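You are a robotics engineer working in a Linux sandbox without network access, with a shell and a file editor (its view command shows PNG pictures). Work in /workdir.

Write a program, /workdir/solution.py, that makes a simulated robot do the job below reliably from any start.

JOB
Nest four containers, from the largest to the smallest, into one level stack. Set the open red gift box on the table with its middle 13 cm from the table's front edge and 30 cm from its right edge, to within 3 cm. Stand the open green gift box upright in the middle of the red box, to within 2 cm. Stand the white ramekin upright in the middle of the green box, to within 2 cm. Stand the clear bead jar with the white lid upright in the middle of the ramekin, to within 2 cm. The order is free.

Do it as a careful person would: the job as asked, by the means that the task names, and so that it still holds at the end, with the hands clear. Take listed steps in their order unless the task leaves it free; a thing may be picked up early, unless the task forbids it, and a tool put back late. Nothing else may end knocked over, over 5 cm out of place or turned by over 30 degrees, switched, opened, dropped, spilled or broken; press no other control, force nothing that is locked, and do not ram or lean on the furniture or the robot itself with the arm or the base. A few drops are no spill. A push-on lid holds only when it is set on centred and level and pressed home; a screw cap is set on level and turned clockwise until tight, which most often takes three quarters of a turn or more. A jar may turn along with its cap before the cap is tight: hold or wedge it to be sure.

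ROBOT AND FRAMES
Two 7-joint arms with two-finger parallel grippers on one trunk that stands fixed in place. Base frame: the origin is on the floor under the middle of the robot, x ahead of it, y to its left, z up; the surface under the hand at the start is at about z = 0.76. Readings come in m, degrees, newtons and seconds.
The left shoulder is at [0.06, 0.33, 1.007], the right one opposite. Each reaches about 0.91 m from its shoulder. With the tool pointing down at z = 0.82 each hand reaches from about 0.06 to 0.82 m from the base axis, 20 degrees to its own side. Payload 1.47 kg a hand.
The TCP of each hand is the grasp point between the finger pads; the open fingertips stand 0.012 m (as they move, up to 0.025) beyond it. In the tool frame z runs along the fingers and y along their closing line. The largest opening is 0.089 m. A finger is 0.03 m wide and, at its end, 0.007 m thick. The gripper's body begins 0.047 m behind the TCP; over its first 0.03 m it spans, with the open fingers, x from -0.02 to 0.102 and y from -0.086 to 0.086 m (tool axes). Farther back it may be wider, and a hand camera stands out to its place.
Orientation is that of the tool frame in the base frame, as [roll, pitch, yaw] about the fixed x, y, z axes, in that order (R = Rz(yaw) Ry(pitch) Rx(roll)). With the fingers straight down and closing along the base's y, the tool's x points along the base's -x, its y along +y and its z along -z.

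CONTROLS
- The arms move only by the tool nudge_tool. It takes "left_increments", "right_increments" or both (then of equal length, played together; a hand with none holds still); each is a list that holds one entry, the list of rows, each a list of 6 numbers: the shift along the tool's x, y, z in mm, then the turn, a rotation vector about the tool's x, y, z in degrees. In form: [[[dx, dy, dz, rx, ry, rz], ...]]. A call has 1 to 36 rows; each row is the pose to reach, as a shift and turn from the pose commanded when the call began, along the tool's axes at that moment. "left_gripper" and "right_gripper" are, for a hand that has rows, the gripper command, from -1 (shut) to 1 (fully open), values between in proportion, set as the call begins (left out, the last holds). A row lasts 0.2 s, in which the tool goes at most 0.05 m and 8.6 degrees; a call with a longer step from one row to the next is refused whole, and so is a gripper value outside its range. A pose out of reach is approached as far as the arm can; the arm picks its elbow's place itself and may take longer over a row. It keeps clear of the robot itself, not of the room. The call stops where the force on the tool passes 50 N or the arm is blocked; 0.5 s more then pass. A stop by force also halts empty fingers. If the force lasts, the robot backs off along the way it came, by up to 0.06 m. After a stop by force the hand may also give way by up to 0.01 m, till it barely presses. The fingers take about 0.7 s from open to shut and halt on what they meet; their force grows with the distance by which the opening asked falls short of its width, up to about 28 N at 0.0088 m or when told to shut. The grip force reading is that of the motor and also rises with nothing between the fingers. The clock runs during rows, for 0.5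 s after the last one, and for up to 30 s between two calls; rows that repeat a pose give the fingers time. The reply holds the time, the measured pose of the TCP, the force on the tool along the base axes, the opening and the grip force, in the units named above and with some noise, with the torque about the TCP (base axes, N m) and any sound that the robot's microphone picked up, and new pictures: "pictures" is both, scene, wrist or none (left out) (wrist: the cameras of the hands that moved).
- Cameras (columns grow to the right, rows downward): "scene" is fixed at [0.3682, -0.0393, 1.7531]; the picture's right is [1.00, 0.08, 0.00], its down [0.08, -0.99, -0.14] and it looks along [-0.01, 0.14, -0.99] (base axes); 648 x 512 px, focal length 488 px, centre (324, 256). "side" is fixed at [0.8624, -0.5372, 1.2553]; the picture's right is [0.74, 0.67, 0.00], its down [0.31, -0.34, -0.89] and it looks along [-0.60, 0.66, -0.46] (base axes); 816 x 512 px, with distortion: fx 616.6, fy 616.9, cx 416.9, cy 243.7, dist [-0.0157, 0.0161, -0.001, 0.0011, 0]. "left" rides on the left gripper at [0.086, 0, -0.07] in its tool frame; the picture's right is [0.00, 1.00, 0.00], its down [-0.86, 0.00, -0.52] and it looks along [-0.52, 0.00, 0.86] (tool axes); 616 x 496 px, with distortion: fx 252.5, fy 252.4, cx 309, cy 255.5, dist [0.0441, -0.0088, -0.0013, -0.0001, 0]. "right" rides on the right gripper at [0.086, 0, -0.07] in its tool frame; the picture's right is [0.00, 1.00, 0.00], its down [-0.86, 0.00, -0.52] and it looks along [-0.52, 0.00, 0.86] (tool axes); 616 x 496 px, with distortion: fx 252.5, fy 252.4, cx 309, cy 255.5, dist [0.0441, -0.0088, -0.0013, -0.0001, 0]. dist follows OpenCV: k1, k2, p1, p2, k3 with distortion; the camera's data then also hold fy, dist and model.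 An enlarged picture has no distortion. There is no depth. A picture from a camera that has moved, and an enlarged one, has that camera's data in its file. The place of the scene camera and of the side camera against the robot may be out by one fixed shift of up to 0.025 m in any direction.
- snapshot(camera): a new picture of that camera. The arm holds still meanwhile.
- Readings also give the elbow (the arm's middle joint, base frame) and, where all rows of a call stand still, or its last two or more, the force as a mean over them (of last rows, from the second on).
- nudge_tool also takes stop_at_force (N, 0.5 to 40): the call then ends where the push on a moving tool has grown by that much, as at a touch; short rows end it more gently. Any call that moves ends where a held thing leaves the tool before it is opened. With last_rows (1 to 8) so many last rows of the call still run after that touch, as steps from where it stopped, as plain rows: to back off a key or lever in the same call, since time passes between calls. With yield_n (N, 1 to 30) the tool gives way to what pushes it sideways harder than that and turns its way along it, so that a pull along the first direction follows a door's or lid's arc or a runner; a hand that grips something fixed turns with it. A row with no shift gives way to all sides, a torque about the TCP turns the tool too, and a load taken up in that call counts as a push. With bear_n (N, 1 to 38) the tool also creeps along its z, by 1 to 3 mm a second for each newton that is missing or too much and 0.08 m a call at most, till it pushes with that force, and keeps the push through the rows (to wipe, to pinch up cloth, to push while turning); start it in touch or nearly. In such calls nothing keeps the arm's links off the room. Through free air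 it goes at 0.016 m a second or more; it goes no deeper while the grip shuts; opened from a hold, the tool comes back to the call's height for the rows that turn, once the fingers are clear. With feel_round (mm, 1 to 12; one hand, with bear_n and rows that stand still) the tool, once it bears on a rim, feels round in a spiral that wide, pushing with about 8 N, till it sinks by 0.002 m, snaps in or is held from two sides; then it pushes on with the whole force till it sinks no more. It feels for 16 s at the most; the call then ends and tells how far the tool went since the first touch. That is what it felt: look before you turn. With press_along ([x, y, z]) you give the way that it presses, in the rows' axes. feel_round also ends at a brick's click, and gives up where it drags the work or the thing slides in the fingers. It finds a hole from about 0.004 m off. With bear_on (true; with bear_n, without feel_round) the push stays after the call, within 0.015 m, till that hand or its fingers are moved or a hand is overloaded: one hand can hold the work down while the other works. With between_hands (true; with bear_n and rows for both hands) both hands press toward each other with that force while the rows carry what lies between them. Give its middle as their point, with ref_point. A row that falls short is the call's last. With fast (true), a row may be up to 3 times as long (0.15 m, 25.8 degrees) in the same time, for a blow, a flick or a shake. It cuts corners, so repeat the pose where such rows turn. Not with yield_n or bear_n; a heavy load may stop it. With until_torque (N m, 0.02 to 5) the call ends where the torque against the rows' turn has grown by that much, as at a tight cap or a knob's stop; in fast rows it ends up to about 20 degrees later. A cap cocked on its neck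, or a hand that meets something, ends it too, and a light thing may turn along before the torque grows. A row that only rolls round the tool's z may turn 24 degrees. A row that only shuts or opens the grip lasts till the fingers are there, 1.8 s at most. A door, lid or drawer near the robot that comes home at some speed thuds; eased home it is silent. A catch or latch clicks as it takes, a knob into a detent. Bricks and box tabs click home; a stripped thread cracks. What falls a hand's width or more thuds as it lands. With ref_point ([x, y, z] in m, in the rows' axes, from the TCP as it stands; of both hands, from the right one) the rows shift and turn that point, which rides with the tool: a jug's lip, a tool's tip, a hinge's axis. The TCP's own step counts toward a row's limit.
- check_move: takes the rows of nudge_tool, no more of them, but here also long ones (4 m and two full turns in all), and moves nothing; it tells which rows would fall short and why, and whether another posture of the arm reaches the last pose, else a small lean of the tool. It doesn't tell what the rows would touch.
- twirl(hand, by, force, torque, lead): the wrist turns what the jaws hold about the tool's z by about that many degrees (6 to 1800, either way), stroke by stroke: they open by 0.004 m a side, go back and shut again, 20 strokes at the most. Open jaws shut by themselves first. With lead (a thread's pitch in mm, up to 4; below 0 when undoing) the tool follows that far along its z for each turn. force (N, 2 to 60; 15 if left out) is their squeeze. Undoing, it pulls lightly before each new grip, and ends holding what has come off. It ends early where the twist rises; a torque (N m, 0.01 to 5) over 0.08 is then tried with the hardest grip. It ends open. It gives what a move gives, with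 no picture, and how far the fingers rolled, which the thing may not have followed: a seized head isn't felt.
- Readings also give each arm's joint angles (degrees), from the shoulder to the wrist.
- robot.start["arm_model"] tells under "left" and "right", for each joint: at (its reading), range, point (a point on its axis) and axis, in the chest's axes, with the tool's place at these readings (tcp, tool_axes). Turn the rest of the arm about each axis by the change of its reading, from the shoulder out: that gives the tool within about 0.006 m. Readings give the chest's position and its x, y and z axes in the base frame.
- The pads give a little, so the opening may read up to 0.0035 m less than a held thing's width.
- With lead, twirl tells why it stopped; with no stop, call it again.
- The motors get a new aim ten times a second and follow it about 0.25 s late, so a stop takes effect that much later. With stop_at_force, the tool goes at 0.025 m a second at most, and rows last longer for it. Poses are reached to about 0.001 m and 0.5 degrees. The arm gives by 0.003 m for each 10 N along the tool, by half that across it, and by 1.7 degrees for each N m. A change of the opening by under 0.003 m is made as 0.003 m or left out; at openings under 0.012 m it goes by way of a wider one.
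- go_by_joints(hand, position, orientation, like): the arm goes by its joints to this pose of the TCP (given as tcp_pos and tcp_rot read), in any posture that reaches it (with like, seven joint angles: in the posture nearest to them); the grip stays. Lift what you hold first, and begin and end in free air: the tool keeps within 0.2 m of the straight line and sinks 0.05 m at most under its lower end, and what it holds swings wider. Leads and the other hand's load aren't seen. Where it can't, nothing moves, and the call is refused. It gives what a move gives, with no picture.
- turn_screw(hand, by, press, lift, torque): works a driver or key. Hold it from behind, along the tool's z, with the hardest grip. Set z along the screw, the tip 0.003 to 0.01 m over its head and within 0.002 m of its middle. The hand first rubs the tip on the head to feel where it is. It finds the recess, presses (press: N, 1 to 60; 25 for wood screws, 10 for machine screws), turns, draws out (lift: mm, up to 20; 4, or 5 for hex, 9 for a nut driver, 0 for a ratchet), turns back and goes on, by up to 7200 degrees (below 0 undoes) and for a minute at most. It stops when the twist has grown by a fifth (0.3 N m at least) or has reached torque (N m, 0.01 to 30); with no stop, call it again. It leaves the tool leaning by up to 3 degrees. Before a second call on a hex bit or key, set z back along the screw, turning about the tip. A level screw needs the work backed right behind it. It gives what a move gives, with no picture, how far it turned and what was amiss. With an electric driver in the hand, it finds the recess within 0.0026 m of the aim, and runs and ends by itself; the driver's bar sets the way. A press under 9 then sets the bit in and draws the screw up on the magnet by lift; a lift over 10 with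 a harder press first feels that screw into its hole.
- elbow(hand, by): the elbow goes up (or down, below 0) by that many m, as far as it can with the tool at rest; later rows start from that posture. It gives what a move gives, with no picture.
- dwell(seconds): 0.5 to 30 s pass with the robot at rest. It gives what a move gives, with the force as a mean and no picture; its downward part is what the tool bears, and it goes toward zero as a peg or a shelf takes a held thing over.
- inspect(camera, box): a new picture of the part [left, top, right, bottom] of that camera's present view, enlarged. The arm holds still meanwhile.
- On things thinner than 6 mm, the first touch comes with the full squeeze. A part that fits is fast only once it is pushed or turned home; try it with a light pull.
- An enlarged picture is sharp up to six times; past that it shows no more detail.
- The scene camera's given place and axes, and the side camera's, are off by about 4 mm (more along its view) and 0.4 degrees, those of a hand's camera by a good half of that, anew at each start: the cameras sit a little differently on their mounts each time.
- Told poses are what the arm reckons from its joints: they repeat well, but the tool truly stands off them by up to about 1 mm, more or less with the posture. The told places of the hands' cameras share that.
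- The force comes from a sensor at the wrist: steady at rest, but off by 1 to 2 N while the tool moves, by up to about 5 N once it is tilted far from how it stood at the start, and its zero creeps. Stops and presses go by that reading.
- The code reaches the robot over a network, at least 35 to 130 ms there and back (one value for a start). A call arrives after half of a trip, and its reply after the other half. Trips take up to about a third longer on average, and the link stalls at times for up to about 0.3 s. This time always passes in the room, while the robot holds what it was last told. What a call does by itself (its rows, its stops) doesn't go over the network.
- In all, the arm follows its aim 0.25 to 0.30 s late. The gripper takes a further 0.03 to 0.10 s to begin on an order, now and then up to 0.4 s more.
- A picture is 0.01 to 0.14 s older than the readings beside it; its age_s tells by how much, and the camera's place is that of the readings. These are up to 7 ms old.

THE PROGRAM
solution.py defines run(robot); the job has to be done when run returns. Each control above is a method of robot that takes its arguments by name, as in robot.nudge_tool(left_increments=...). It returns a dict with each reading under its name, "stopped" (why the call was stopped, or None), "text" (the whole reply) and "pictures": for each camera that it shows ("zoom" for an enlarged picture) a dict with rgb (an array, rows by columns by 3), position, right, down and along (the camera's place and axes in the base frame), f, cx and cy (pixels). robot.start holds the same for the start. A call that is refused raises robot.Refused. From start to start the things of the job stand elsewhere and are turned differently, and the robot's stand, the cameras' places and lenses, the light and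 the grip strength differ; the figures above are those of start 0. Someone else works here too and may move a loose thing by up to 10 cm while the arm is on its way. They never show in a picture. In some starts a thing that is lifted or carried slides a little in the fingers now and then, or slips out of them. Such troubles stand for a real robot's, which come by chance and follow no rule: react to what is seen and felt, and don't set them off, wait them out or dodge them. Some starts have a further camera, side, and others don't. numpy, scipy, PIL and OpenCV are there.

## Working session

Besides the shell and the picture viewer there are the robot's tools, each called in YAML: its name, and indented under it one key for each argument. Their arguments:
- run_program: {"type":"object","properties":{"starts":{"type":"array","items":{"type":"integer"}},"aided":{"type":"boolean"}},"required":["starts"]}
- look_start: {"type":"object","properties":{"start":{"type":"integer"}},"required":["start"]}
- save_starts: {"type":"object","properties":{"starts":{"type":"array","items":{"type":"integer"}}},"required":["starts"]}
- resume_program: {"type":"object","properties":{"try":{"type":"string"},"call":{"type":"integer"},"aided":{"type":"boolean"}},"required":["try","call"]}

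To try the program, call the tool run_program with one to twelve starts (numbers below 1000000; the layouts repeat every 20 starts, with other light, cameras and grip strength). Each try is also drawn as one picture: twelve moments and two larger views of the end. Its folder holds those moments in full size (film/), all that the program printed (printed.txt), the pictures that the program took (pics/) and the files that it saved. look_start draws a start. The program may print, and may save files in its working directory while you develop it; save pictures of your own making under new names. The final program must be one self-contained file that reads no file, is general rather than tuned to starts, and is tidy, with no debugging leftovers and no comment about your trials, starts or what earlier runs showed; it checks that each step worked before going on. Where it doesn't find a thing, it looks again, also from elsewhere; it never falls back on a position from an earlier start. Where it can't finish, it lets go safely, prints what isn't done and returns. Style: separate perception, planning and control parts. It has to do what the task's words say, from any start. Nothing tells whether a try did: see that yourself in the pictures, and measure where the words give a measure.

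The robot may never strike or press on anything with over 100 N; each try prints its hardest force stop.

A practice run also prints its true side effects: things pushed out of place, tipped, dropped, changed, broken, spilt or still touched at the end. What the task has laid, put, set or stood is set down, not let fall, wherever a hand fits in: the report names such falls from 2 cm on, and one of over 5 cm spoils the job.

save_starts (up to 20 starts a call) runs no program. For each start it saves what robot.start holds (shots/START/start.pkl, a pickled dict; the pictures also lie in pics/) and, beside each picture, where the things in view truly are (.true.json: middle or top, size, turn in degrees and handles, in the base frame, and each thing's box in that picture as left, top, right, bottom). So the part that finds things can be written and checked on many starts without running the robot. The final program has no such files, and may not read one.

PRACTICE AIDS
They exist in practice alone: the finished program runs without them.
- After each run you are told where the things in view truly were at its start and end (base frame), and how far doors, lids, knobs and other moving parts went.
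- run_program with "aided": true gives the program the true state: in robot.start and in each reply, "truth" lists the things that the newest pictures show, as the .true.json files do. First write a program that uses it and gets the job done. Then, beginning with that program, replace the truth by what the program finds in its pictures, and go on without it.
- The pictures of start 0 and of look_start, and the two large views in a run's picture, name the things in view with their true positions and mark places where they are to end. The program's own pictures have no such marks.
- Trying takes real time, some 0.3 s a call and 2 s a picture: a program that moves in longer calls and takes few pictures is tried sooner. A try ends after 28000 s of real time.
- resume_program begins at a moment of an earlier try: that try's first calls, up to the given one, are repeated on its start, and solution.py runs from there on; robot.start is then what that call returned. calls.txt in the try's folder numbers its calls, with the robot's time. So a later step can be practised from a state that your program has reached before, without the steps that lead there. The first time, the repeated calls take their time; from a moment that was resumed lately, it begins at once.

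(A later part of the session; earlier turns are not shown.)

```bash
cd /workdir; cat src/p0_head.py src/p1_perc.py
```

```text
"""Nest a red box, a green box, a ramekin and a bead jar into one stack.

The file has four parts: the shapes of the things and of the hand, perception
(outline search and edge fitting in the pictures), planning (grasps, goals and
carrying heights) and control (arm moves and the checked steps of the job).
Lengths are in metres, poses are 4 x 4 matrices in the base frame, and a thing's
own frame sits in the middle of its underside with z up.
"""
import itertools

import cv2
import numpy as np
from scipy import ndimage
from scipy.spatial.transform import Rotation

TABLE_Z = 0.76
FROM_FRONT, FROM_RIGHT = 0.13, 0.30
UP = np.array([0.0, 0.0, 1.0])


# ---------------------------------------------------------------------------
# Geometry and shapes
# ---------------------------------------------------------------------------

def unit(v):
    return v / np.maximum(np.linalg.norm(v, axis=-1, keepdims=True), 1e-12)


def turn(axis, degrees):
    return Rotation.from_euler(axis, degrees, degrees=True).as_matrix()


def make_pose(position, rotation=np.eye(3)):
    pose = np.eye(4)
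    pose[:3, :3], pose[:3, 3] = rotation, position
    return pose


def upright(x, y, z, yaw=0.0):
    return make_pose([x, y, z], turn("z", yaw))


def shifted(pose, shift):
    return make_pose(pose[:3, 3] + shift, pose[:3, :3])


def inverse(pose):
    return make_pose(-pose[:3, :3].T @ pose[:3, 3], pose[:3, :3].T)


def transform(pose, points):
    return np.asarray(points) @ pose[:3, :3].T + pose[:3, 3]


def yaw_of(pose):
    return np.degrees(np.arctan2(pose[1, 0], pose[0, 0]))


def tilt_of(pose):
    return np.degrees(np.arccos(np.clip(pose[2, 2], -1, 1)))


def wrap(degrees, period=360.0):
    return (degrees + period / 2) % period - period / 2


def apart(a, b):
    """Level distance between two poses."""
    return float(np.linalg.norm(a[:2, 3] - b[:2, 3]))


def overhang(thing, pose):
    """How much higher or lower than its middle the edge of a leaning thing's underside is."""
    return thing.radius * np.linalg.norm(pose[2, :2]) if thing.round else np.abs(pose[2, :2]) @ thing.half


def top_of(thing, pose):
    return pose[2, 3] + thing.height * pose[2, 2] + overhang(thing, pose)


def bottom_of(thing, pose):
    return pose[2, 3] - overhang(thing, pose)


def turned_like(thing, pose, other):
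    """The same placing of a symmetric thing, with its axes as near to the other's as can be."""
    change = yaw_of(inverse(pose) @ other)
    return pose @ upright(0, 0, 0, change if thing.round else change - wrap(change, thing.period))


def compass(count):
    """Level unit vectors, evenly spread."""
    angles = np.arange(count) * 2 * np.pi / count
    return np.stack([np.cos(angles), np.sin(angles), np.zeros(count)], 1)


class Solid:
    """A convex body given by its faces; the first face is its top."""

    def __init__(self, normals, offsets):
        self.normals, self.offsets = np.asarray(normals, float), np.asarray(offsets, float)

    @classmethod
    def block(cls, low, high):
        axes = np.eye(3)[::-1]
        return cls(np.vstack([axes, -axes]), np.r_[high[::-1], -np.array(low[::-1])])

    @classmethod
    def drum(cls, radius, height):
        return cls(np.vstack([UP, -UP, compass(16)]), np.r_[height, 0, [radius] * 16])

    def at(self, pose, margin=0.0):
        normals = self.normals @ pose[:3, :3].T
        return Solid(normals, self.offsets + normals @ pose[:3, 3] + margin)

    def distance(self, points):
        return (points @ self.normals.T - self.offsets).max(-1)

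    def hides(self, points, eye):
        """Which points it hides from the eye; what lies within it shows through its top."""
        room = self.offsets - points @ self.normals.T
        rate = (eye - points) @ self.normals.T
        crossing = room / np.where(np.abs(rate) < 1e-9, 1e-9, rate)
        leaving = np.where(rate > -1e-9, crossing, np.inf)
        entering = np.where(rate > -1e-9, -np.inf, crossing).max(1)
        met = np.maximum(entering, 0) < np.minimum(leaving.min(1), 1)
        return met & ~((entering <= 0) & (leaving.argmin(1) == 0))


class Box:
    """An open card box, white inside; x runs along its longer side."""

    wall, floor = 0.003, 0.004
    lining = 0.0008          # from the outer face to where the rim turns from colour to white
    round, hollow = False, True
    darkest = -0.9           # log brightness of its white parts against the table top

    def __init__(self, name, length, width, height, channel, contrast):
        self.name, self.height, self.contrast = name, height, contrast
        self.half = np.array([length, width]) / 2
        self.radius = float(np.linalg.norm(self.half))
        self.period = 90.0 if length == width else 180.0
        self.solid = Solid.block([*-self.half, 0], [*self.half, height])
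        self.tint = np.eye(3)[2] - np.eye(3)[channel]
        self.paint = np.eye(3)[channel] - np.eye(3)[1 - channel]
        self.sharp = (1 - np.eye(3)[channel]) / 2

    def rim(self, per_side):
        """Points, tangents and outward normals of the line where the rim turns white."""
        half = np.r_[self.half - self.lining, 0]
        along = np.linspace(-0.92, 0.92, per_side)[:, None]
        parts = []
        for out in compass(4).round():
            tangent = np.cross(UP, out)
            points = out * half + along * tangent * half + UP * self.height
            parts.append([points, np.tile(tangent, (per_side, 1)), np.tile(out, (per_side, 1))])
        return [np.vstack(part) for part in zip(*parts)]

    def outside(self, points):
        """Level distance of points in its own frame from its outline; below 0 within it."""
        return (np.abs(points[..., :2]) - self.half).max(-1)

    def rings(self):
        points, _, outward = self.rim(10)
        return [(points, outward, 0)]

    def edges(self, eye):
        """Visible edge points, their tangents, outward directions and kinds, in its own frame."""
        points, tangents, outward = self.rim(36)
        return points, tangents, outward, np.zeros(len(points), int)


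class Round:
    """A round thing, outlined by rounded rings: (radius, height, roundness) of each."""

    round = True
    period = 360.0
    paint = None

    def __init__(self, name, radius, height, top, bottom, tint, contrast, wall=0.0, floor=0.0):
        self.name, self.radius, self.height, self.contrast = name, radius, height, contrast
        self.top, self.bottom, self.wall, self.floor = top, bottom, wall, floor
        self.hollow = wall > 0
        self.darkest = -0.9 if self.hollow else 0.0
        self.solid = Solid.drum(radius, height)
        self.tint = np.array(tint, float)

    def outside(self, points):
        """Level distance of points in its own frame from its outline; below 0 within it."""
        return np.linalg.norm(points[..., :2], axis=-1) - self.radius

    def rings(self):
        """Level outlines, and whether each shows on the far (-1) or near (1) side."""
        out = compass(32)
        return [(out * (radius + bend) + UP * z, out, side)
                for (radius, z, bend), side in ((self.top, -1), (self.bottom, 1))]

    def edges(self, eye):
        """Visible edge points, their tangents, outward directions and kinds, in its own frame."""
        out = compass(96)
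        tangents = np.cross(UP, out)
        flank = unit(out * (self.top[1] - self.bottom[1])
                     - UP * (self.top[0] + self.top[2] - self.bottom[0] - self.bottom[2]))
        parts = []
        for ring, sign in ((self.top, 1), (self.bottom, 1), (self.top, -1))[:2 + self.hollow]:
            centres = out * ring[0] + UP * ring[1]
            sight = unit(eye - centres)
            normal = unit(np.cross(tangents, sight))
            facing = (flank * sight).sum(1)
            if sign < 0:
                shown = facing > 0.05
            else:
                shown = facing > 0.05 if ring is self.bottom else facing < -0.02
            points = centres + sign * ring[2] * normal
            parts.append([points[shown], tangents[shown], normal[shown],
                          np.full(shown.sum(), 1 if sign > 0 else 2)])
        return [np.concatenate(part) for part in zip(*parts)]


class OpenFingers:
    """The outline of the fully open fingers as the hand camera sees it, in the tool frame."""

    height, tint, sharp, paint = 0.0, -np.ones(3) / 3, -np.ones(3) / 3, np.zeros(3)
    round = False
    # One finger's outer edge, its tip, and the end and back of its pad: from, to, outward.
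    lines = [((0.016, 0.0512, 0.0075), (0.016, 0.0512, -0.004), (0, 1, 0)),
             ((0.016, 0.0472, 0.0091), (0.016, 0.0502, 0.0091), (0, 0, 1)),
             ((0.010, 0.0450, 0.0114), (-0.011, 0.0450, 0.0114), (0, -1, 0)),
             ((-0.0157, 0.0450, 0.007), (-0.0157, 0.0450, -0.020), (0, -1, 0))]

    def edges(self, eye):
        parts = []
        for mirror in np.array([[1, 1, 1], [1, -1, 1]]):
            for start, end, out in np.array(self.lines) * mirror:
                parts.append([np.linspace(start, end, 14), np.tile(unit(end - start), (14, 1)),
                              np.tile(out, (14, 1)), np.zeros(14, int)])
        return [np.concatenate(part) for part in zip(*parts)]


RED = Box("red box", 0.140, 0.140, 0.042, channel=0, contrast=0.14)
GREEN = Box("green box", 0.130, 0.100, 0.052, channel=1, contrast=0.0)
RAMEKIN = Round("ramekin", 0.045, 0.046, top=(0.0427, 0.0450, 0.0023), bottom=(0.0388, 0.0034, 0.004),
                tint=(-1, 0, 1), contrast=0.12, wall=0.0085, floor=0.008)
JAR = Round("bead jar", 0.031, 0.084, top=(0.0295, 0.0832, 0.001), bottom=(0.0303, 0.0728, 0.0005),
            tint=(-0.5, 0, 1), contrast=0.2)
THINGS = (RED, GREEN, RAMEKIN, JAR)


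def fingertip(width):
    """How far the fingertips stand beyond the TCP at this opening."""
    return 0.0235 - 0.0115 * (width / 0.089) ** 2.5


def hand_blocks(width):
    """The fingers, their links and the palm, as (low, high) corners in the tool frame."""
    tip, gap = fingertip(width), width / 2
    blocks = [([-0.025, -0.06, -0.12], [0.025, 0.06, -0.047])]
    for reach, thick, near, far in ((0.016, 0.007, 0, 0.017), (0.016, 0.0125, 0.017, 0.040),
                                    (0.018, 0.016, 0.040, 0.050), (0.018, 0.027, 0.050, 0.059),
                                    (0.018, 0.042, 0.059, 0.075)):
        blocks.append(([-reach, gap, tip - far], [reach, gap + thick, tip - near]))
        blocks.append(([-reach, -gap - thick, tip - far], [reach, -gap, tip - near]))
    return blocks


def hand_points(width):
    """Points on the leading faces of the fingers, the palm, the camera and the housing."""
    housing = [([0.06, -0.022, -0.09], [0.102, 0.022, -0.056]), ([-0.07, -0.03, -0.15], [0.06, 0.03, -0.09])]
    return np.array([(x, y, high[2]) for low, high in hand_blocks(width) + housing
                     for x in np.linspace(low[0], high[0], 3) for y in np.linspace(low[1], high[1], 3)])


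# ---------------------------------------------------------------------------
# Perception
# ---------------------------------------------------------------------------

class View:
    """One picture with its camera; a hand camera's view also knows the hand that is in it."""

    def __init__(self, picture, tool=None, width=None, mount=np.eye(4)):
        self.rgb = np.asarray(picture["rgb"], np.float32)
        self.log = np.log(cv2.GaussianBlur(self.rgb, (0, 0), 0.7) + 12)
        self.eye = np.asarray(picture["position"], float)
        self.axes = unit(np.array([picture[k] for k in ("right", "down", "along")], float))
        self.focal = np.array([picture["f"], picture.get("fy", picture["f"])], float)
        self.centre = np.array([picture["cx"], picture["cy"]], float) - 0.5
        self.dist = np.r_[np.asarray(picture.get("dist", []), float), np.zeros(5)][:5]
        self.size = np.array(self.rgb.shape[1::-1])
        self.tool = tool
        self.free = np.ones(self.rgb.shape[:2], np.float32)
        if tool is not None:
            correction = tool @ mount @ inverse(tool)
            self.eye, self.axes = transform(correction, self.eye), self.axes @ correction[:3, :3].T
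            for low, high in hand_blocks(width):
                corners = np.array(np.meshgrid(*zip(np.array(low) - 0.002, np.array(high) + 0.002)))
                corners = corners.reshape(3, -1).T
                corners[:, 2] = np.maximum(corners[:, 2], -0.056)
                pixels = self.project(transform(tool, corners))[0]
                cv2.fillConvexPoly(self.free, cv2.convexHull(pixels.round().astype(np.int32)), 0.0)
        self.wood = wood_colour(self)

    def project(self, points):
        """Pixels of the points, and whether each lies in the picture."""
        local = (np.asarray(points) - self.eye) @ self.axes.T
        depth = np.maximum(local[..., 2], 1e-3)
        x, y = local[..., 0] / depth, local[..., 1] / depth
        r2 = np.minimum(x * x + y * y, 3.0)
        k1, k2, p1, p2, k3 = self.dist
        gain = 1 + r2 * (k1 + r2 * (k2 + r2 * k3))
        bent = np.stack([x * gain + 2 * p1 * x * y + p2 * (r2 + 2 * x * x),
                         y * gain + 2 * p2 * x * y + p1 * (r2 + 2 * y * y)], -1)
        pixels = np.clip(bent * self.focal + self.centre, -5000, 5000)
        inside = (local[..., 2] > 0.01) & (r2 < 3.0) & ((pixels > 3) & (pixels < self.size - 4)).all(-1)
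        return pixels, inside

    @staticmethod
    def read(image, pixels):
        """The image's values at a two-dimensional array of pixels."""
        return cv2.remap(image, pixels.astype(np.float32), None, cv2.INTER_LINEAR,
                         borderMode=cv2.BORDER_REPLICATE)

    def look_up(self, points):
        """Log colours at a two-dimensional array of points, and whether each is in sight."""
        pixels, inside = self.project(points)
        return self.read(self.log, pixels), inside & (self.read(self.free, pixels) > 0.99)


def level_grid(low, high, cell, z):
    xs, ys = np.arange(low[0], high[0], cell), np.arange(low[1], high[1], cell)
    return np.stack(np.meshgrid(xs, ys, [z], indexing="ij"), -1)[:, :, 0]


def search(view, thing, plane, low, high, count=3):
    """Poses on a part of the plane at which the thing's outline best matches the view, with their scores."""
    cell, sectors = 0.003, 24
    pad = int(thing.radius / cell) + 2
    eye = transform(inverse(plane), view.eye)
    layers = []
    for points, outward, side in thing.rings():
        grid = level_grid(np.array(low) - pad * cell, np.array(high) + pad * cell, cell, points[0, 2])
        colour, seen = view.look_up(transform(plane, grid))
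        seen = ndimage.binary_erosion(seen)
        tint = cv2.GaussianBlur((colour @ thing.tint).astype(np.float32), (0, 0), 0.7)
        slope = np.stack(np.gradient(tint), -1)
        steep = np.linalg.norm(slope, axis=-1) + 1e-6
        maps = []
        for out in compass(sectors)[:, :2]:
            match = np.clip(steep / 0.06, 0, 1) * np.clip((-(slope @ out) / steep - 0.75) / 0.15, 0, 1)
            shown = seen & (side * ((eye[:2] - grid[..., :2]) @ out) >= 0)
            maps.append(((match * shown).astype(np.float32), shown.astype(np.float32)))
        layers.append((points, outward, maps))
    rows, columns = np.array(grid.shape[:2]) - 2 * pad
    best, best_yaw = np.zeros((2, rows, columns), np.float32)
    for yaw in [0.0] if thing.round else np.arange(0, thing.period, 4.0):
        total, shown = np.zeros((2, rows, columns), np.float32)
        rotation = turn("z", yaw)
        for points, outward, maps in layers:
            corners = pad + np.round(points @ rotation.T / cell).astype(int)
            facing = np.arctan2(*(outward @ rotation.T).T[1::-1]) / (2 * np.pi)
            for (i, j, _), sector in zip(corners, np.round(facing * sectors).astype(int)):
                match, seen = maps[sector % sectors]
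                total += match[i:i + rows, j:j + columns]
                shown += seen[i:i + rows, j:j + columns]
        score = total / np.maximum(shown, 0.75 * len(layers[0][0]))
        best_yaw[score > best] = yaw
        best = np.maximum(best, score)
    peaks = np.argwhere((best == ndimage.maximum_filter(best, 9)) & (best > 0.35))
    peaks = sorted(peaks, key=lambda peak: -best[tuple(peak)])[:count]
    return [(plane @ upright(*grid[i + pad, j + pad, :2], 0, best_yaw[i, j]), best[i, j]) for i, j in peaks]


class Fit:
    """A thing's pose as fitted to one view. Shown is the share of its outline that is in sight,
    support the share of that which the picture bears out, colour the change of colour across it,
    and evidence its length in pixels that is borne out, less the length that is not."""

    def __init__(self, pose, support=0.0, shown=0.0, colour=0.0, evidence=0.0):
        self.pose, self.support, self.shown, self.colour, self.evidence = pose, support, shown, colour, evidence

    @property
    def merit(self):
        return self.support * min(1.0, self.shown / 0.6) ** 0.5


def edge_samples(view, thing, pose, blockers):
    """The thing's visible edge points with their pixels, image normals and pixels per metre."""
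    points, tangents, outward, kinds = thing.edges(transform(inverse(pose), view.eye))
    whole = max(len(points), 1)
    points, tangents, outward = transform(pose, points), tangents @ pose[:3, :3].T, outward @ pose[:3, :3].T
    pixels, keep = view.project(points)
    if keep.any():
        keep &= view.read(view.free, pixels[None])[0] > 0.99
    for solid in blockers:
        keep &= ~solid.hides(points, view.eye)
    points, pixels, tangents, outward = points[keep], pixels[keep], tangents[keep], outward[keep]
    along = unit(view.project(points + 1e-4 * tangents)[0] - pixels)
    normals = along[:, ::-1] * [1, -1]
    scale = ((view.project(points + 1e-4 * outward)[0] - pixels) * normals).sum(1) / 1e-4
    return points, pixels, normals * np.sign(scale)[:, None], kinds[keep], keep.sum() / whole


def edge_offsets(view, thing, pixels, normals, kinds, reach, by_tint, close_up):
    """For each sample, how far along its normal the nearest strong edge lies, and its strength.
    Close up, a box's rim also has to show its thin coloured line."""
    steps = np.arange(-np.ceil(reach.max()) - 3, np.ceil(reach.max()) + 3.01, 0.5)
    line = pixels[:, None] + steps[None, :, None] * normals[:, None]
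    side = (normals[:, ::-1] * [1, -1])[:, None]
    profile = sum(view.read(view.rgb, line + k * side) for k in (-1.5, 0, 1.5)) / 3
    level = ndimage.uniform_filter1d(profile.mean(-1), 17, axis=1)[..., None] + 20
    slope = ndimage.gaussian_filter1d(profile, 1.6, axis=1, order=1) * 2 / level
    paling = -ndimage.gaussian_filter1d(np.log(profile + 12) @ thing.tint, 2.6, axis=1, order=1) * 2
    if thing.round:
        contrast = np.linalg.norm(slope, axis=-1) / np.sqrt(3)
        outline = np.maximum(paling, 0) * 2 + contrast * 0.3 if by_tint else contrast + np.maximum(paling, 0) * 0.7
        response = np.where(kinds[:, None] == 1, outline, slope.mean(-1))
    else:
        response = paling * 1.5 if by_tint else -slope @ thing.sharp
        if close_up and not by_tint:
            paint = ndimage.uniform_filter1d(np.log(profile + 12) @ thing.paint, 3, axis=1)
            rise = np.roll(paint, -2, axis=1) - np.roll(paint, 6, axis=1)
            response = response * np.clip(ndimage.maximum_filter1d(rise, 5, axis=1) / 0.04 - 0.5, 0, 1)
    response = response * (view.read(view.free, line) > 0.5)
    inner = response[:, 1:-1]
    peak = (inner >= response[:, :-2]) & (inner > response[:, 2:])
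    nearness = np.clip(1 - 0.5 * (steps[1:-1] / reach[:, None]) ** 2, 0, 1) * (np.abs(steps[1:-1]) <= reach[:, None])
    rating = np.sqrt(np.maximum(inner, 0)) * peak * nearness
    index = rating.argmax(1)
    row = np.arange(len(index))
    before, at, after = response[row, index], response[row, index + 1], response[row, index + 2]
    offsets = steps[index + 1] + 0.25 * (before - after) / np.minimum(before - 2 * at + after, -1e-9)
    found = rating[row, index] > 0
    return np.where(found, offsets, 0), np.where(found, at, 0)


def fit(view, thing, start, spread, blockers=(), reach=0.008, axes=np.eye(3), close_up=False):
    """Fit the thing's edges to the view. Spread tells how far it may be from the start:
    along the three axes, then about them in degrees."""
    pose = start.copy()
    frame = np.kron(np.eye(2), axes)
    stiffness = frame @ np.diag(1 / np.r_[spread[:3], np.radians(spread[3:])] ** 2) @ frame.T
    moved = np.zeros(6)
    passes = [(r, True) for r in (reach, reach * 0.6) if r > 0.003] + [(0.003, False), (0.002, False), (0.0015, False)]
    for span, by_tint in passes:
        points, pixels, normals, kinds, shown = edge_samples(view, thing, pose, blockers)
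        if len(points) < 12:
            return Fit(start)
        zoom = view.focal[0] / ((points - view.eye) @ view.axes[2])
        window = np.clip(span * zoom, 2.5, 30)
        offsets, strength = edge_offsets(view, thing, pixels, normals, kinds, window, by_tint, close_up)
        middle = transform(pose, UP * thing.height)
        by_shift = np.stack([((view.project(points + 1e-4 * axis)[0] - pixels) * normals).sum(1) / 1e-4
                             for axis in np.eye(3)], 1)
        jacobian = np.hstack([by_shift, np.cross(points - middle, by_shift)])
        trust = np.clip((strength - 0.01) / 0.04, 0, 1) * 1.5
        step = np.zeros(6)
        for softness in (1.0, 0.6, 0.4, 0.3, 0.2, 0.2):
            weight = trust / (1 + ((offsets - jacobian @ step) / np.maximum(softness * window, 0.6)) ** 2) ** 2
            step = np.linalg.solve(jacobian.T @ (jacobian * weight[:, None]) + stiffness,
                                   jacobian.T @ (weight * offsets) - stiffness @ moved)
        moved += step
        rotation = Rotation.from_rotvec(step[3:]).as_matrix()
        pose = make_pose(middle + step[:3] + rotation @ (pose[:3, 3] - middle), rotation @ pose[:3, :3])
    close = np.abs(offsets - jacobian @ step) < np.maximum(1.0, 0.0006 * zoom)
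    matched = close * np.clip((strength - 0.01) / 0.02, 0, 1)
    gaps = np.linalg.norm(np.diff(pixels, axis=0), axis=1)
    lengths = np.minimum(np.r_[gaps, np.inf], np.r_[np.inf, gaps]).clip(0, 20)
    inside, outside = (view.read(view.log, (pixels + k * normals)[None])[0] for k in (-3.5, 2.0))
    colour = float(np.mean((outside - inside) @ (-thing.tint if thing.round else thing.paint)))
    return Fit(pose, matched.mean(), shown, colour, lengths @ (2.5 * matched - 1.5))


def camera_mount(picture, tool):
    """How the hand camera sits off its told place (tool frame), from a picture of the open fingers."""
    view = View(picture)
    fits = [fit(view, OpenFingers(), shifted(tool, view.axes[2] * depth), [0.004, 0.004, 0.004, 0.05, 0.05, 0.05])
            for depth in (-0.004, 0.0, 0.004)]
    best = max(fits, key=lambda found: found.support)
    return inverse(best.pose) @ tool if best.support > 0.55 else None
```

```bash
cd /workdir; cat src/p2_perc.py
```

```text
def wood_colour(view):
    """The log colour of the bare table top in this view, or None."""
    colour, seen = view.look_up(level_grid((0.3, -0.35), (0.6, 0.45), 0.005, TABLE_Z))
    red, blue = colour[..., 0] - colour[..., 1], colour[..., 2] - colour[..., 1]
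    woody = seen & (red > 0.02) & (red < 0.24) & (blue > -0.40) & (blue < -0.12)
    return np.median(colour[woody], 0) if woody.sum() > 50 else None


def against_wood(colour, wood):
    """Redness, blueness and brightness of log colours, relative to the table top."""
    change = colour - wood
    return change[..., 0] - change[..., 1], change[..., 2] - change[..., 1], change[..., 1]


def is_wood(colour, wood):
    red, blue, bright = against_wood(colour, wood)
    return (np.abs(red) < 0.055) & (np.abs(blue) < 0.085) & (bright > -0.8) & (bright < 0.35)


def whiteness(view, thing, pose, blockers):
    """The share of the thing's top or opening that is as white as it should be."""
    reach = thing.radius if thing.round else np.r_[thing.half, 0]
    points = np.array([0.3, 0.55, 0.8])[:, None, None] * compass(16) * reach + UP * thing.height
    points = transform(pose, points.reshape(-1, 3))
    (colour,), (seen,) = view.look_up(points[None])
    for solid in blockers:
        seen &= ~solid.hides(points, view.eye) & (solid.distance(points) > 0)
    red, blue, bright = against_wood(colour[seen], view.wood)
    white = (red < -0.05) & (red > -0.22) & (blue > 0.11) & (blue < 0.34) & (bright > thing.darkest)
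    return float(white.sum() / max(seen.sum(), 8))


WORKSPACE = (0.05, -0.7), (0.95, 0.7)
STANDING = [0.01, 0.01, 0.0003, 0.1, 0.1, 6]
LEANING = [0.01, 0.01, 0.01, 8, 8, 6]


def nested_z(thing):
    """The height of the thing's underside in the finished stack."""
    return TABLE_Z + sum(lower.floor for lower in THINGS[:THINGS.index(thing)])


def at_rest(thing, pose):
    """The pose set exactly upright on the table or in the stack, if it is nearly so; else None."""
    z = min((TABLE_Z, nested_z(thing)), key=lambda height: abs(height - pose[2, 3]))
    if abs(z - pose[2, 3]) > 0.008 or tilt_of(pose) > 6:
        return None
    return upright(*transform(pose, UP * thing.height)[:2], z, yaw_of(pose))


def is_credible(view, thing, found, blockers):
    """Whether a fit has the thing's outline and its colours."""
    return (view.wood is not None and found.merit > (0.55 if thing.round else 0.38)
            and found.colour > thing.contrast and whiteness(view, thing, found.pose, blockers) > 0.88)


def sightings(view, thing, base_z, blockers=()):
    """Credible fits of the thing, standing upright at this height."""
    fits = [fit(view, thing, start, STANDING, blockers)
            for start, _ in search(view, thing, upright(0, 0, base_z), *WORKSPACE)]
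    return [found for found in fits if is_credible(view, thing, found, blockers)]


def leaning_sightings(view, thing, place, blockers):
    """Credible fits of the thing near this place, leaning or on top of something."""
    angles = (12, 24, 36, 50) if thing.hollow else (12,)
    leans = [np.zeros(3)] + [np.radians(angle) * axis for angle in angles for axis in compass(min(angle // 2, 16))]
    starts = []
    for lean in Rotation.from_rotvec(leans).as_matrix():
        for offset in np.arange(-0.045, 0.07, 0.015):
            plane = make_pose(np.r_[place[:2], TABLE_Z + 0.02] + offset * lean[:, 2], lean)
            starts += [(pose, score) for pose, score in search(view, thing, plane, (-0.1, -0.1), (0.1, 0.1), 1)
                       if -0.01 < bottom_of(thing, pose) - TABLE_Z < 0.066]
    starts = sorted(starts, key=lambda start: -start[1])[:30]
    fits = [fit(view, thing, start, LEANING, blockers) for start, _ in starts]
    return [found for found in fits if found.support > 0.65 and is_credible(view, thing, found, blockers)
            and -0.006 < bottom_of(thing, found.pose) - TABLE_Z < 0.062]


def locate(views, thing):
    """Where on the table the views best agree that the thing stands, or None."""
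    found = []
    for view in views:
        best = max(sightings(view, thing, TABLE_Z), key=lambda f: f.merit, default=None)
        if best is not None:
            found.append((best.merit * (0.5 if view.tool is None else 1.0), best.pose))
    if not found:
        return None
    votes = [weight + sum(w for w, other in found if apart(pose, other) < 0.04) for weight, pose in found]
    return found[int(np.argmax(votes))][1]


def follow(view, thing, pose, blockers):
    """The best fit of a thing that should be within a centimetre of where it was."""
    standing, found = at_rest(thing, pose), Fit(None)
    for shift in [] if standing is None else [np.zeros(3), *0.005 * compass(4)]:
        tried = fit(view, thing, shifted(standing, shift), STANDING, blockers)
        found = tried if tried.support > found.support else found
        if found.support > 0.8:
            break
    if found.support < 0.7:
        leaning = fit(view, thing, pose, LEANING, blockers)
        if leaning.support > found.support + 0.15:
            found = leaning
    return found if found.support > 0.5 and found.shown > 0.12 else Fit(None)


def track(view, thing, pose, blockers):
    """The pose of a thing that should be within a centimetre of where it was, or None."""
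    return follow(view, thing, pose, blockers).pose


def seek(view, thing, pose, blockers):
    """The pose of a thing in a close view, or None: where it was, upright anywhere on the table
    or in the stack, or else leaning on something near by."""
    found = follow(view, thing, pose, blockers)
    if found.support < 0.7:
        upright_fits = [f for z in {TABLE_Z, nested_z(thing)} for f in sightings(view, thing, z, blockers)]
        found = max([found] + upright_fits, key=lambda f: f.merit)
    if found.support < 0.6:
        found = max([found] + leaning_sightings(view, thing, pose[:3, 3], blockers), key=lambda f: f.evidence)
    return found.pose


def held_pose(view, thing, hold):
    """The pose of a held thing in the tool frame, given how it last sat there; or None.
    It may since have slid down the pads and, if it was dragged, along them or askew."""
    spread = [0.004, 0.0007, 0.008, 2, 4, 2] if thing is RAMEKIN else [0.0015, 0.0007, 0.008, 0.6, 0.8, 0.6]
    best, best_score = Fit(None), 0.0
    for swing, along in itertools.product((0, 6, -6, 12, -12, 18, -18), (0, 0.007, -0.007, 0.014, -0.014)):
        for slide in (0, 0.007, -0.007, 0.014, 0.021, 0.028, 0.035):
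            start = view.tool @ make_pose([along, 0, slide], turn("y", swing)) @ hold
            found = fit(view, thing, start, spread, reach=0.005, axes=view.tool[:3, :3], close_up=True)
            score = found.evidence - 5 * abs(swing) - 3000 * abs(along) - 700 * abs(slide)
            if found.support > 0.7 and score > best_score:
                best, best_score = found, score
        unmoved = best.support > 0.93 and np.abs(best.pose - view.tool @ hold)[:3, 3].max() < 0.003
        if unmoved or (thing.round and best.support > 0.8):
            break
    return None if best.pose is None else inverse(view.tool) @ best.pose


def table_edge(views, inward, middle, length, solids):
    """The innermost long straight line at which the wood ends, as (inward normal, offset).
    It is sought within 0.25 m and a few degrees of a line through the middle."""
    cell, stretches, run = 0.002, 24, 6
    across, along = np.arange(-0.25, 0.25, cell), np.linspace(-length / 2, length / 2, stretches * run)
    normals = [turn("z", angle) @ inward for angle in np.arange(-8, 8.1, 1.0)]
    hits, looks = np.zeros((2, len(normals), len(across) - 6))
    for view in views:
        for k, normal in enumerate(normals):
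            points = middle + across[:, None, None] * normal + along[:, None] * np.cross(UP, normal)
            colour, seen = view.look_up(points)
            colour = ndimage.uniform_filter1d(colour.reshape(-1, stretches, run, 3).mean(2), 3, axis=0)
            seen = seen.reshape(-1, stretches, run).all(2)
            for solid in solids:
                seen &= ~solid.hides(points[:, run // 2::run].reshape(-1, 3), view.eye).reshape(seen.shape)
            seen = seen[6:] & seen[:-6]
            step = np.linalg.norm(colour[6:] - colour[:-6], axis=-1)
            hits[k] += (np.clip((step - 0.07) / 0.08, 0, 1) * is_wood(colour[6:], view.wood) * seen).sum(1)
            looks[k] += seen.sum(1)
    scores = hits / np.maximum(looks, stretches)
    best = ndimage.gaussian_filter1d(scores.max(0), 1.5)
    peaks = np.flatnonzero((best == ndimage.maximum_filter1d(best, 11)) & (best > 0.5))
    if not len(peaks):
        return None
    near = np.abs(np.arange(len(best)) - peaks[-1]) <= 8
    weights = np.maximum(scores * near - 0.85 * (scores * near).max(), 0)
    normal = unit(weights.sum(1) @ normals)
    return normal, float(normal @ middle + np.average(across[3:-3], weights=weights.sum(0)))


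def table_corner(views, solids):
    """The pose of the table's front right corner, with x and y along its edges; or None."""
    views = [view for view in views if view.tool is not None and view.wood is not None]
    front = table_edge(views, np.eye(3)[0], np.array([0.22, 0.05, TABLE_Z]), 0.7, solids)
    if front is None:
        return None
    right = table_edge(views, np.cross(UP, front[0]), np.array([front[1] + 0.16, -0.42, TABLE_Z]), 0.28, solids)
    if right is None:
        return None
    x, y = np.linalg.solve([front[0][:2], right[0][:2]], [front[1], right[1]])
    return upright(x, y, TABLE_Z, np.degrees(np.arctan2(front[0][1], front[0][0])))


class Clutter:
    """An upper bound on the height of whatever else stands on the table. A point is known to be
    free once a camera has seen bare wood behind it."""

    cell = 0.005
    levels = np.arange(0, 0.171, 0.01)

    def __init__(self):
        self.grid = level_grid(*WORKSPACE, self.cell, TABLE_Z)
        self.heights = np.full(self.grid.shape[:2], self.levels[-1])

    def carve(self, view):
        if view.wood is None:
            return
        bare = is_wood(cv2.GaussianBlur(view.log, (0, 0), 1.0), view.wood) * view.free
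        bare = cv2.erode(bare, np.ones((3, 3)))
        for row, points in zip(self.heights, self.grid):
            unknown = np.flatnonzero(row > 0)
            if len(unknown):
                pixels, inside = view.project(points[unknown, None] + self.levels[:, None] * UP)
                free = inside & (view.read(bare, pixels) > 0.9)
                row[unknown] = np.minimum(row[unknown], np.where(free, self.levels, np.inf).min(1))

    def leave_out(self, thing, pose):
        """What stands at this place is one of the known things, not clutter."""
        self.heights[thing.outside(transform(inverse(pose), self.grid)) < 0.01] = 0

    def end_at(self, corner):
        """Nothing stands in the air in front of the table."""
        self.heights[transform(inverse(corner), self.grid)[..., 0] < 0.01] = 0

    def top(self, points):
        index = np.round((points[..., :2] - WORKSPACE[0]) / self.cell).astype(int)
        index = np.clip(index, 0, np.array(self.heights.shape) - 1)
        return TABLE_Z + self.heights[index[..., 0], index[..., 1]]
```

```bash
cd /workdir; cat src/p3_plan.py
```

```text
# ---------------------------------------------------------------------------
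# Planning
# ---------------------------------------------------------------------------

SHOULDERS = {"left": np.array([0.06, 0.33, 1.007]), "right": np.array([0.06, -0.33, 1.007])}
HANDEDNESS = {"left": 1, "right": -1}
TOOL_LENGTH, WRIST_REACH = 0.247, 0.68
TRAVEL_Z = 0.98              # the empty hand moves about at this height
CLEARANCE = 0.02             # under a carried thing


def pointing_down(heading, lean=0.0):
    """The tool's rotation with its camera facing along the heading and its fingers leaning that way."""
    return turn("z", heading) @ turn("y", -lean) @ np.diag([-1.0, 1.0, -1.0])


def bearing(side, position):
    away = position - SHOULDERS[side]
    return np.degrees(np.arctan2(away[1], away[0]))


def wrist_turn(side, tool):
    """How far the last joint stands from the middle of its range, in degrees."""
    heading = np.degrees(np.arctan2(-tool[0, 1], tool[1, 1]))
    return wrap(HANDEDNESS[side] * (heading - bearing(side, tool[:3, 3])) - 140)


def heading_of(side, tool):
    """The tool's heading, counted through the turn that the wrist can make."""
    return bearing(side, tool[:3, 3]) + HANDEDNESS[side] * (140 + wrist_turn(side, tool))


def strain(side, tool):
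    """A cost that grows as a tool pose nears the limits of the arm."""
    wrist = transform(tool, -TOOL_LENGTH * UP) - SHOULDERS[side]
    return (100 * max(0, np.linalg.norm(wrist) - WRIST_REACH) + 40 * max(0, 0.28 - np.linalg.norm(wrist[:2]))
            + 0.2 * max(0, abs(wrist_turn(side, tool)) - 150))


def blend(side, start, end, shares):
    """Tool rotations from one pose to another, turning the way that the wrist allows."""
    first, last = heading_of(side, start), heading_of(side, end)
    begin = turn("z", -first) @ start[:3, :3]
    change = Rotation.from_matrix(begin.T @ turn("z", -last) @ end[:3, :3]).as_rotvec()
    return [turn("z", first + share * (last - first)) @ begin @ Rotation.from_rotvec(share * change).as_matrix()
            for share in shares]


def line(side, start, end, step, swing=7.0):
    """Tool poses along the straight way, at most a step and a swing apart."""
    way = end[:3, 3] - start[:3, 3]
    turns = np.array([start[:3, :3]] + blend(side, start, end, np.arange(1, 9) / 8))
    angle = np.degrees(Rotation.from_matrix(turns[:-1].transpose(0, 2, 1) @ turns[1:]).magnitude().sum())
    count = int(np.ceil(max(np.linalg.norm(way) / step, angle / swing, 1)))
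    shares = np.arange(1, count + 1) / count
    return [make_pose(start[:3, 3] + share * way, rotation)
            for share, rotation in zip(shares, blend(side, start, end, shares))]


def backed(tool, distance):
    return shifted(tool, -distance * tool[:3, 2])


def withdrawn(tool):
    """The tool drawn back along its fingers to the travelling height."""
    return backed(tool, max(0.0, (tool[2, 3] - TRAVEL_Z) / tool[2, 2]))


def lookout(side, position, height=TRAVEL_Z):
    """A reachable tool pose from which the camera sees this place well."""
    heading = HANDEDNESS[side] * max(0.0, HANDEDNESS[side] * bearing(side, position))
    ahead = turn("z", heading)[:, 0]
    tools = [make_pose(np.r_[position[:2], height] + shift * ahead, pointing_down(heading))
             for shift in np.arange(-0.25, 0.2, 0.01)]
    return min(tools, key=lambda tool: strain(side, tool) + apart(tool, make_pose(position + 0.02 * ahead)))


class Terrain:
    """What a hand or a carried thing has to keep clear of: the clutter and the other things."""

    def __init__(self, clutter, poses):
        self.clutter, self.poses = clutter, poses

    def things_top(self, points, margin, hollow=False):
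        """The height of the known things near each point; with hollow, only their walls count."""
        top = np.full(points.shape[:-1], TABLE_Z)
        for thing, pose in self.poses.items():
            level = upright(*transform(pose, UP * thing.height), yaw_of(pose))
            outside = thing.outside(transform(inverse(level), points))
            near = outside < margin
            if hollow and thing.hollow:
                near &= outside > -thing.wall - margin
            top = np.where(near, np.maximum(top, top_of(thing, pose)), top)
        return top

    def top(self, points, margin):
        return np.maximum(self.things_top(points, margin), self.clutter.top(points))

    def crowding(self, tool, width):
        """A cost for how far the hand at this pose reaches into or near anything."""
        points = transform(tool, hand_points(width))
        cost = 0.0
        for margin, weight in ((0.0, 20.0), (0.004, 1.0), (0.012, 0.4)):
            cost += weight * (self.things_top(points, margin, hollow=True) + margin > points[:, 2]).any()
        around = points + 0.012 * compass(4)[:, None]
        return cost + 200 * np.clip(self.clutter.top(around) - points[:, 2], 0, 0.05).mean()


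class Handling:
    """How a thing is gripped: the width between the pads, the opening where there is room and where
    there is little, and how far the fingertips reach down past its top."""

    def __init__(self, width, wide, narrow, depth):
        self.width, self.wide, self.narrow, self.depth = width, wide, narrow, depth


HANDLING = {RED: Handling(0.003, 0.016, 0.016, 0.0315), GREEN: Handling(0.003, 0.016, 0.010, 0.0365),
            RAMEKIN: Handling(0.0085, 0.024, 0.015, 0.028), JAR: Handling(0.061, 0.084, 0.076, 0.036)}
ELBOW_ROOM = 0.004           # a nested thing stands this far off the middle, to make room for a finger


def grips(thing):
    """Tool poses in the thing's frame that hold it: the jar by its lid, the others by a wall."""
    handling = HANDLING[thing]
    z = thing.height - handling.depth + fingertip(handling.width)
    if thing is JAR:
        return [make_pose([0, 0, z], pointing_down(heading, lean))
                for heading in range(0, 360, 15) for lean in (0, 12, -12, 24, -24)]
    if thing is RAMEKIN:
        walls = [(azimuth, thing.radius - 0.005, 3.0) for azimuth in range(0, 360, 15)]
    else:
        walls = [(azimuth, thing.half[1] - thing.wall / 2, 0.0) for azimuth in range(90, 450, int(thing.period))]
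    return [upright(0, 0, 0, azimuth) @ make_pose([reach, 0, z], turn("y", flare) @ pointing_down(heading))
            for azimuth, reach, flare in walls for heading in (90, -90)]


def seats(thing, grip, container):
    """Poses, in the frame of what it goes into, in which a thing so gripped can be let go."""
    if container is None or thing is JAR:
        floor = 0.0 if container is None else container.floor
        return [upright(0, 0, floor, yaw) for yaw in range(0, 360, 30 if thing.round else int(thing.period))]
    azimuth = np.degrees(np.arctan2(grip[1, 3], grip[0, 3]))
    return [upright(0, 0, 0, side) @ upright(-ELBOW_ROOM, 0, container.floor, -azimuth)
            for side in range(0, 360, int(container.period))]


class Plan:
    """Which hand takes a thing by which grip and opening, and in which pose it sets it down."""

    def __init__(self, side, grip, opening, seat, cost):
        self.side, self.grip, self.opening, self.seat, self.cost = side, grip, opening, seat, cost


def plans(thing, pose, container, base, terrain, tools):
    """All ways to move the thing from its pose to a seat on the base pose, the easiest first."""
    found = []
    for grip in grips(thing):
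        take = pose @ grip
        crowding, opening = min((terrain.crowding(take, width) + extra, width)
                                for width, extra in ((HANDLING[thing].wide, 0.0), (HANDLING[thing].narrow, 0.5)))
        for side, tool in tools.items():
            cost = (crowding + 0.01 * (180 - tilt_of(take)) + strain(side, take) + strain(side, withdrawn(take))
                    + apart(tool, take) + 0.001 * abs(heading_of(side, take) - heading_of(side, tool)))
            for seat in seats(thing, grip, container):
                put = base @ seat @ grip
                swing = abs(heading_of(side, put) - heading_of(side, take))
                found.append(Plan(side, grip, opening, seat, cost + 0.004 * swing + strain(side, withdrawn(put))))
    return sorted(found, key=lambda plan: plan.cost)


def footprint(thing, margin=0.0):
    """Points that cover the thing's underside and a margin round it, in its own frame."""
    reach = thing.radius + margin + 0.008
    points = level_grid((-reach, -reach), (reach, reach), 0.008, 0.0).reshape(-1, 3)
    return points[thing.outside(points) <= margin]


def carrying_path(side, thing, hold, start, end, terrain, clearance=CLEARANCE):
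    """Tool poses that take a held thing from one pose to above another, no higher than is needed
    to keep the clearance, by the straight way or a bow that passes round an obstacle."""
    way = (end - start)[:3, 3] * [1, 1, 0]
    tools = start @ inverse(hold), end @ inverse(hold)
    swing = abs(heading_of(side, tools[1]) - heading_of(side, tools[0]))
    shares = np.linspace(0, 1, int(max(np.linalg.norm(way) / 0.014, (swing + tilt_of(start)) / 4.5)) + 2)
    rotations = blend(side, *tools, np.clip((shares - 0.1) / 0.8, 0, 1))
    body = np.vstack([footprint(thing, 0.012), footprint(thing, 0.012) + UP * thing.height])
    hand = transform(inverse(hold), hand_points(HANDLING[thing].width))
    best_cost, best = np.inf, None
    for bow in (0, 0.3, -0.3, 0.6, -0.6):
        places = start[:3, 3] * [1, 1, 0] + np.outer(shares, way) + np.outer(bow * shares * (1 - shares), np.cross(UP, way))
        gone = np.r_[0, np.cumsum(np.linalg.norm(np.diff(places, axis=0), axis=1))]
        poses = [make_pose(place, rotation @ hold[:3, :3]) for place, rotation in zip(places, rotations)]
        needed = []
        for pose, distance in zip(poses, gone):
            margin = min(0.002 + 0.4 * distance, 0.012)
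            points = transform(pose, np.vstack([body[thing.outside(body) <= margin], hand]))
            needed.append((terrain.top(points, 0.002) - points[:, 2]).max() + clearance)
        needed = ndimage.maximum_filter1d(needed, 3)
        heights = (needed - 2.0 * np.abs(gone - gone[:, None])).max(1)
        cost = heights.mean() + heights.max() + 0.3 * gone[-1]
        if cost < best_cost:
            best_cost, best = cost, [shifted(pose, UP * z) @ inverse(hold) for pose, z in zip(poses, heights)]
    return best


def is_free(thing, spot, terrain, corner, margin):
    """Whether there is bare table for the thing at this spot, with a margin all round."""
    points = transform(spot, footprint(thing, margin))
    return transform(inverse(corner), points)[:, :2].min() > 0 and terrain.top(points, 0.0).max() <= TABLE_Z


def overlaps(thing, pose, other, other_pose, margin):
    """Whether, seen from above, the thing comes within the margin of the other one."""
    return other.outside(transform(inverse(other_pose) @ pose, footprint(thing))).min() < margin


def spare_spot(thing, pose, terrain, corner, goal):
    """The nearest pose on the table in which the thing can stand out of the way, or None."""
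    places = transform(corner, level_grid((0.03, 0.03), (0.45, 0.9), 0.02, 0.0).reshape(-1, 3))
    for margin in (0.025, 0.01):
        for place in sorted(places, key=lambda p: np.linalg.norm(p - pose[:3, 3])):
            spot = upright(*place, yaw_of(pose))
            if is_free(thing, spot, terrain, corner, margin) and not overlaps(thing, spot, RED, goal, 0.03):
                return spot
    return None


def in_the_way(thing, poses, goal):
    """The smallest of the things that lie in or on this one or where it is to go, or None."""
    target, margin = (goal, 0.006) if thing is RED else (poses[RED], -0.006)
    for other in THINGS[:THINGS.index(thing):-1]:
        if other in poses and (overlaps(other, poses[other], thing, poses[thing], -0.006)
                               or overlaps(other, poses[other], RED, target, margin)):
            return other
    return None


def engagement(thing, hold):
    """How far the fingertips reach down past the top of a thing so held."""
    return thing.height - transform(inverse(hold), UP * fingertip(HANDLING[thing].width))[2]


def is_placed(pose, goal):
    """Whether the red box stands level on the table, well within the distance allowed."""
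    return at_rest(RED, pose) is not None and apart(pose, goal) < 0.024


def is_nested(thing, pose, container_pose):
    """Whether the thing stands upright in its container, well within the distance allowed."""
    return at_rest(thing, pose) is not None and apart(pose, container_pose) < 0.015
```

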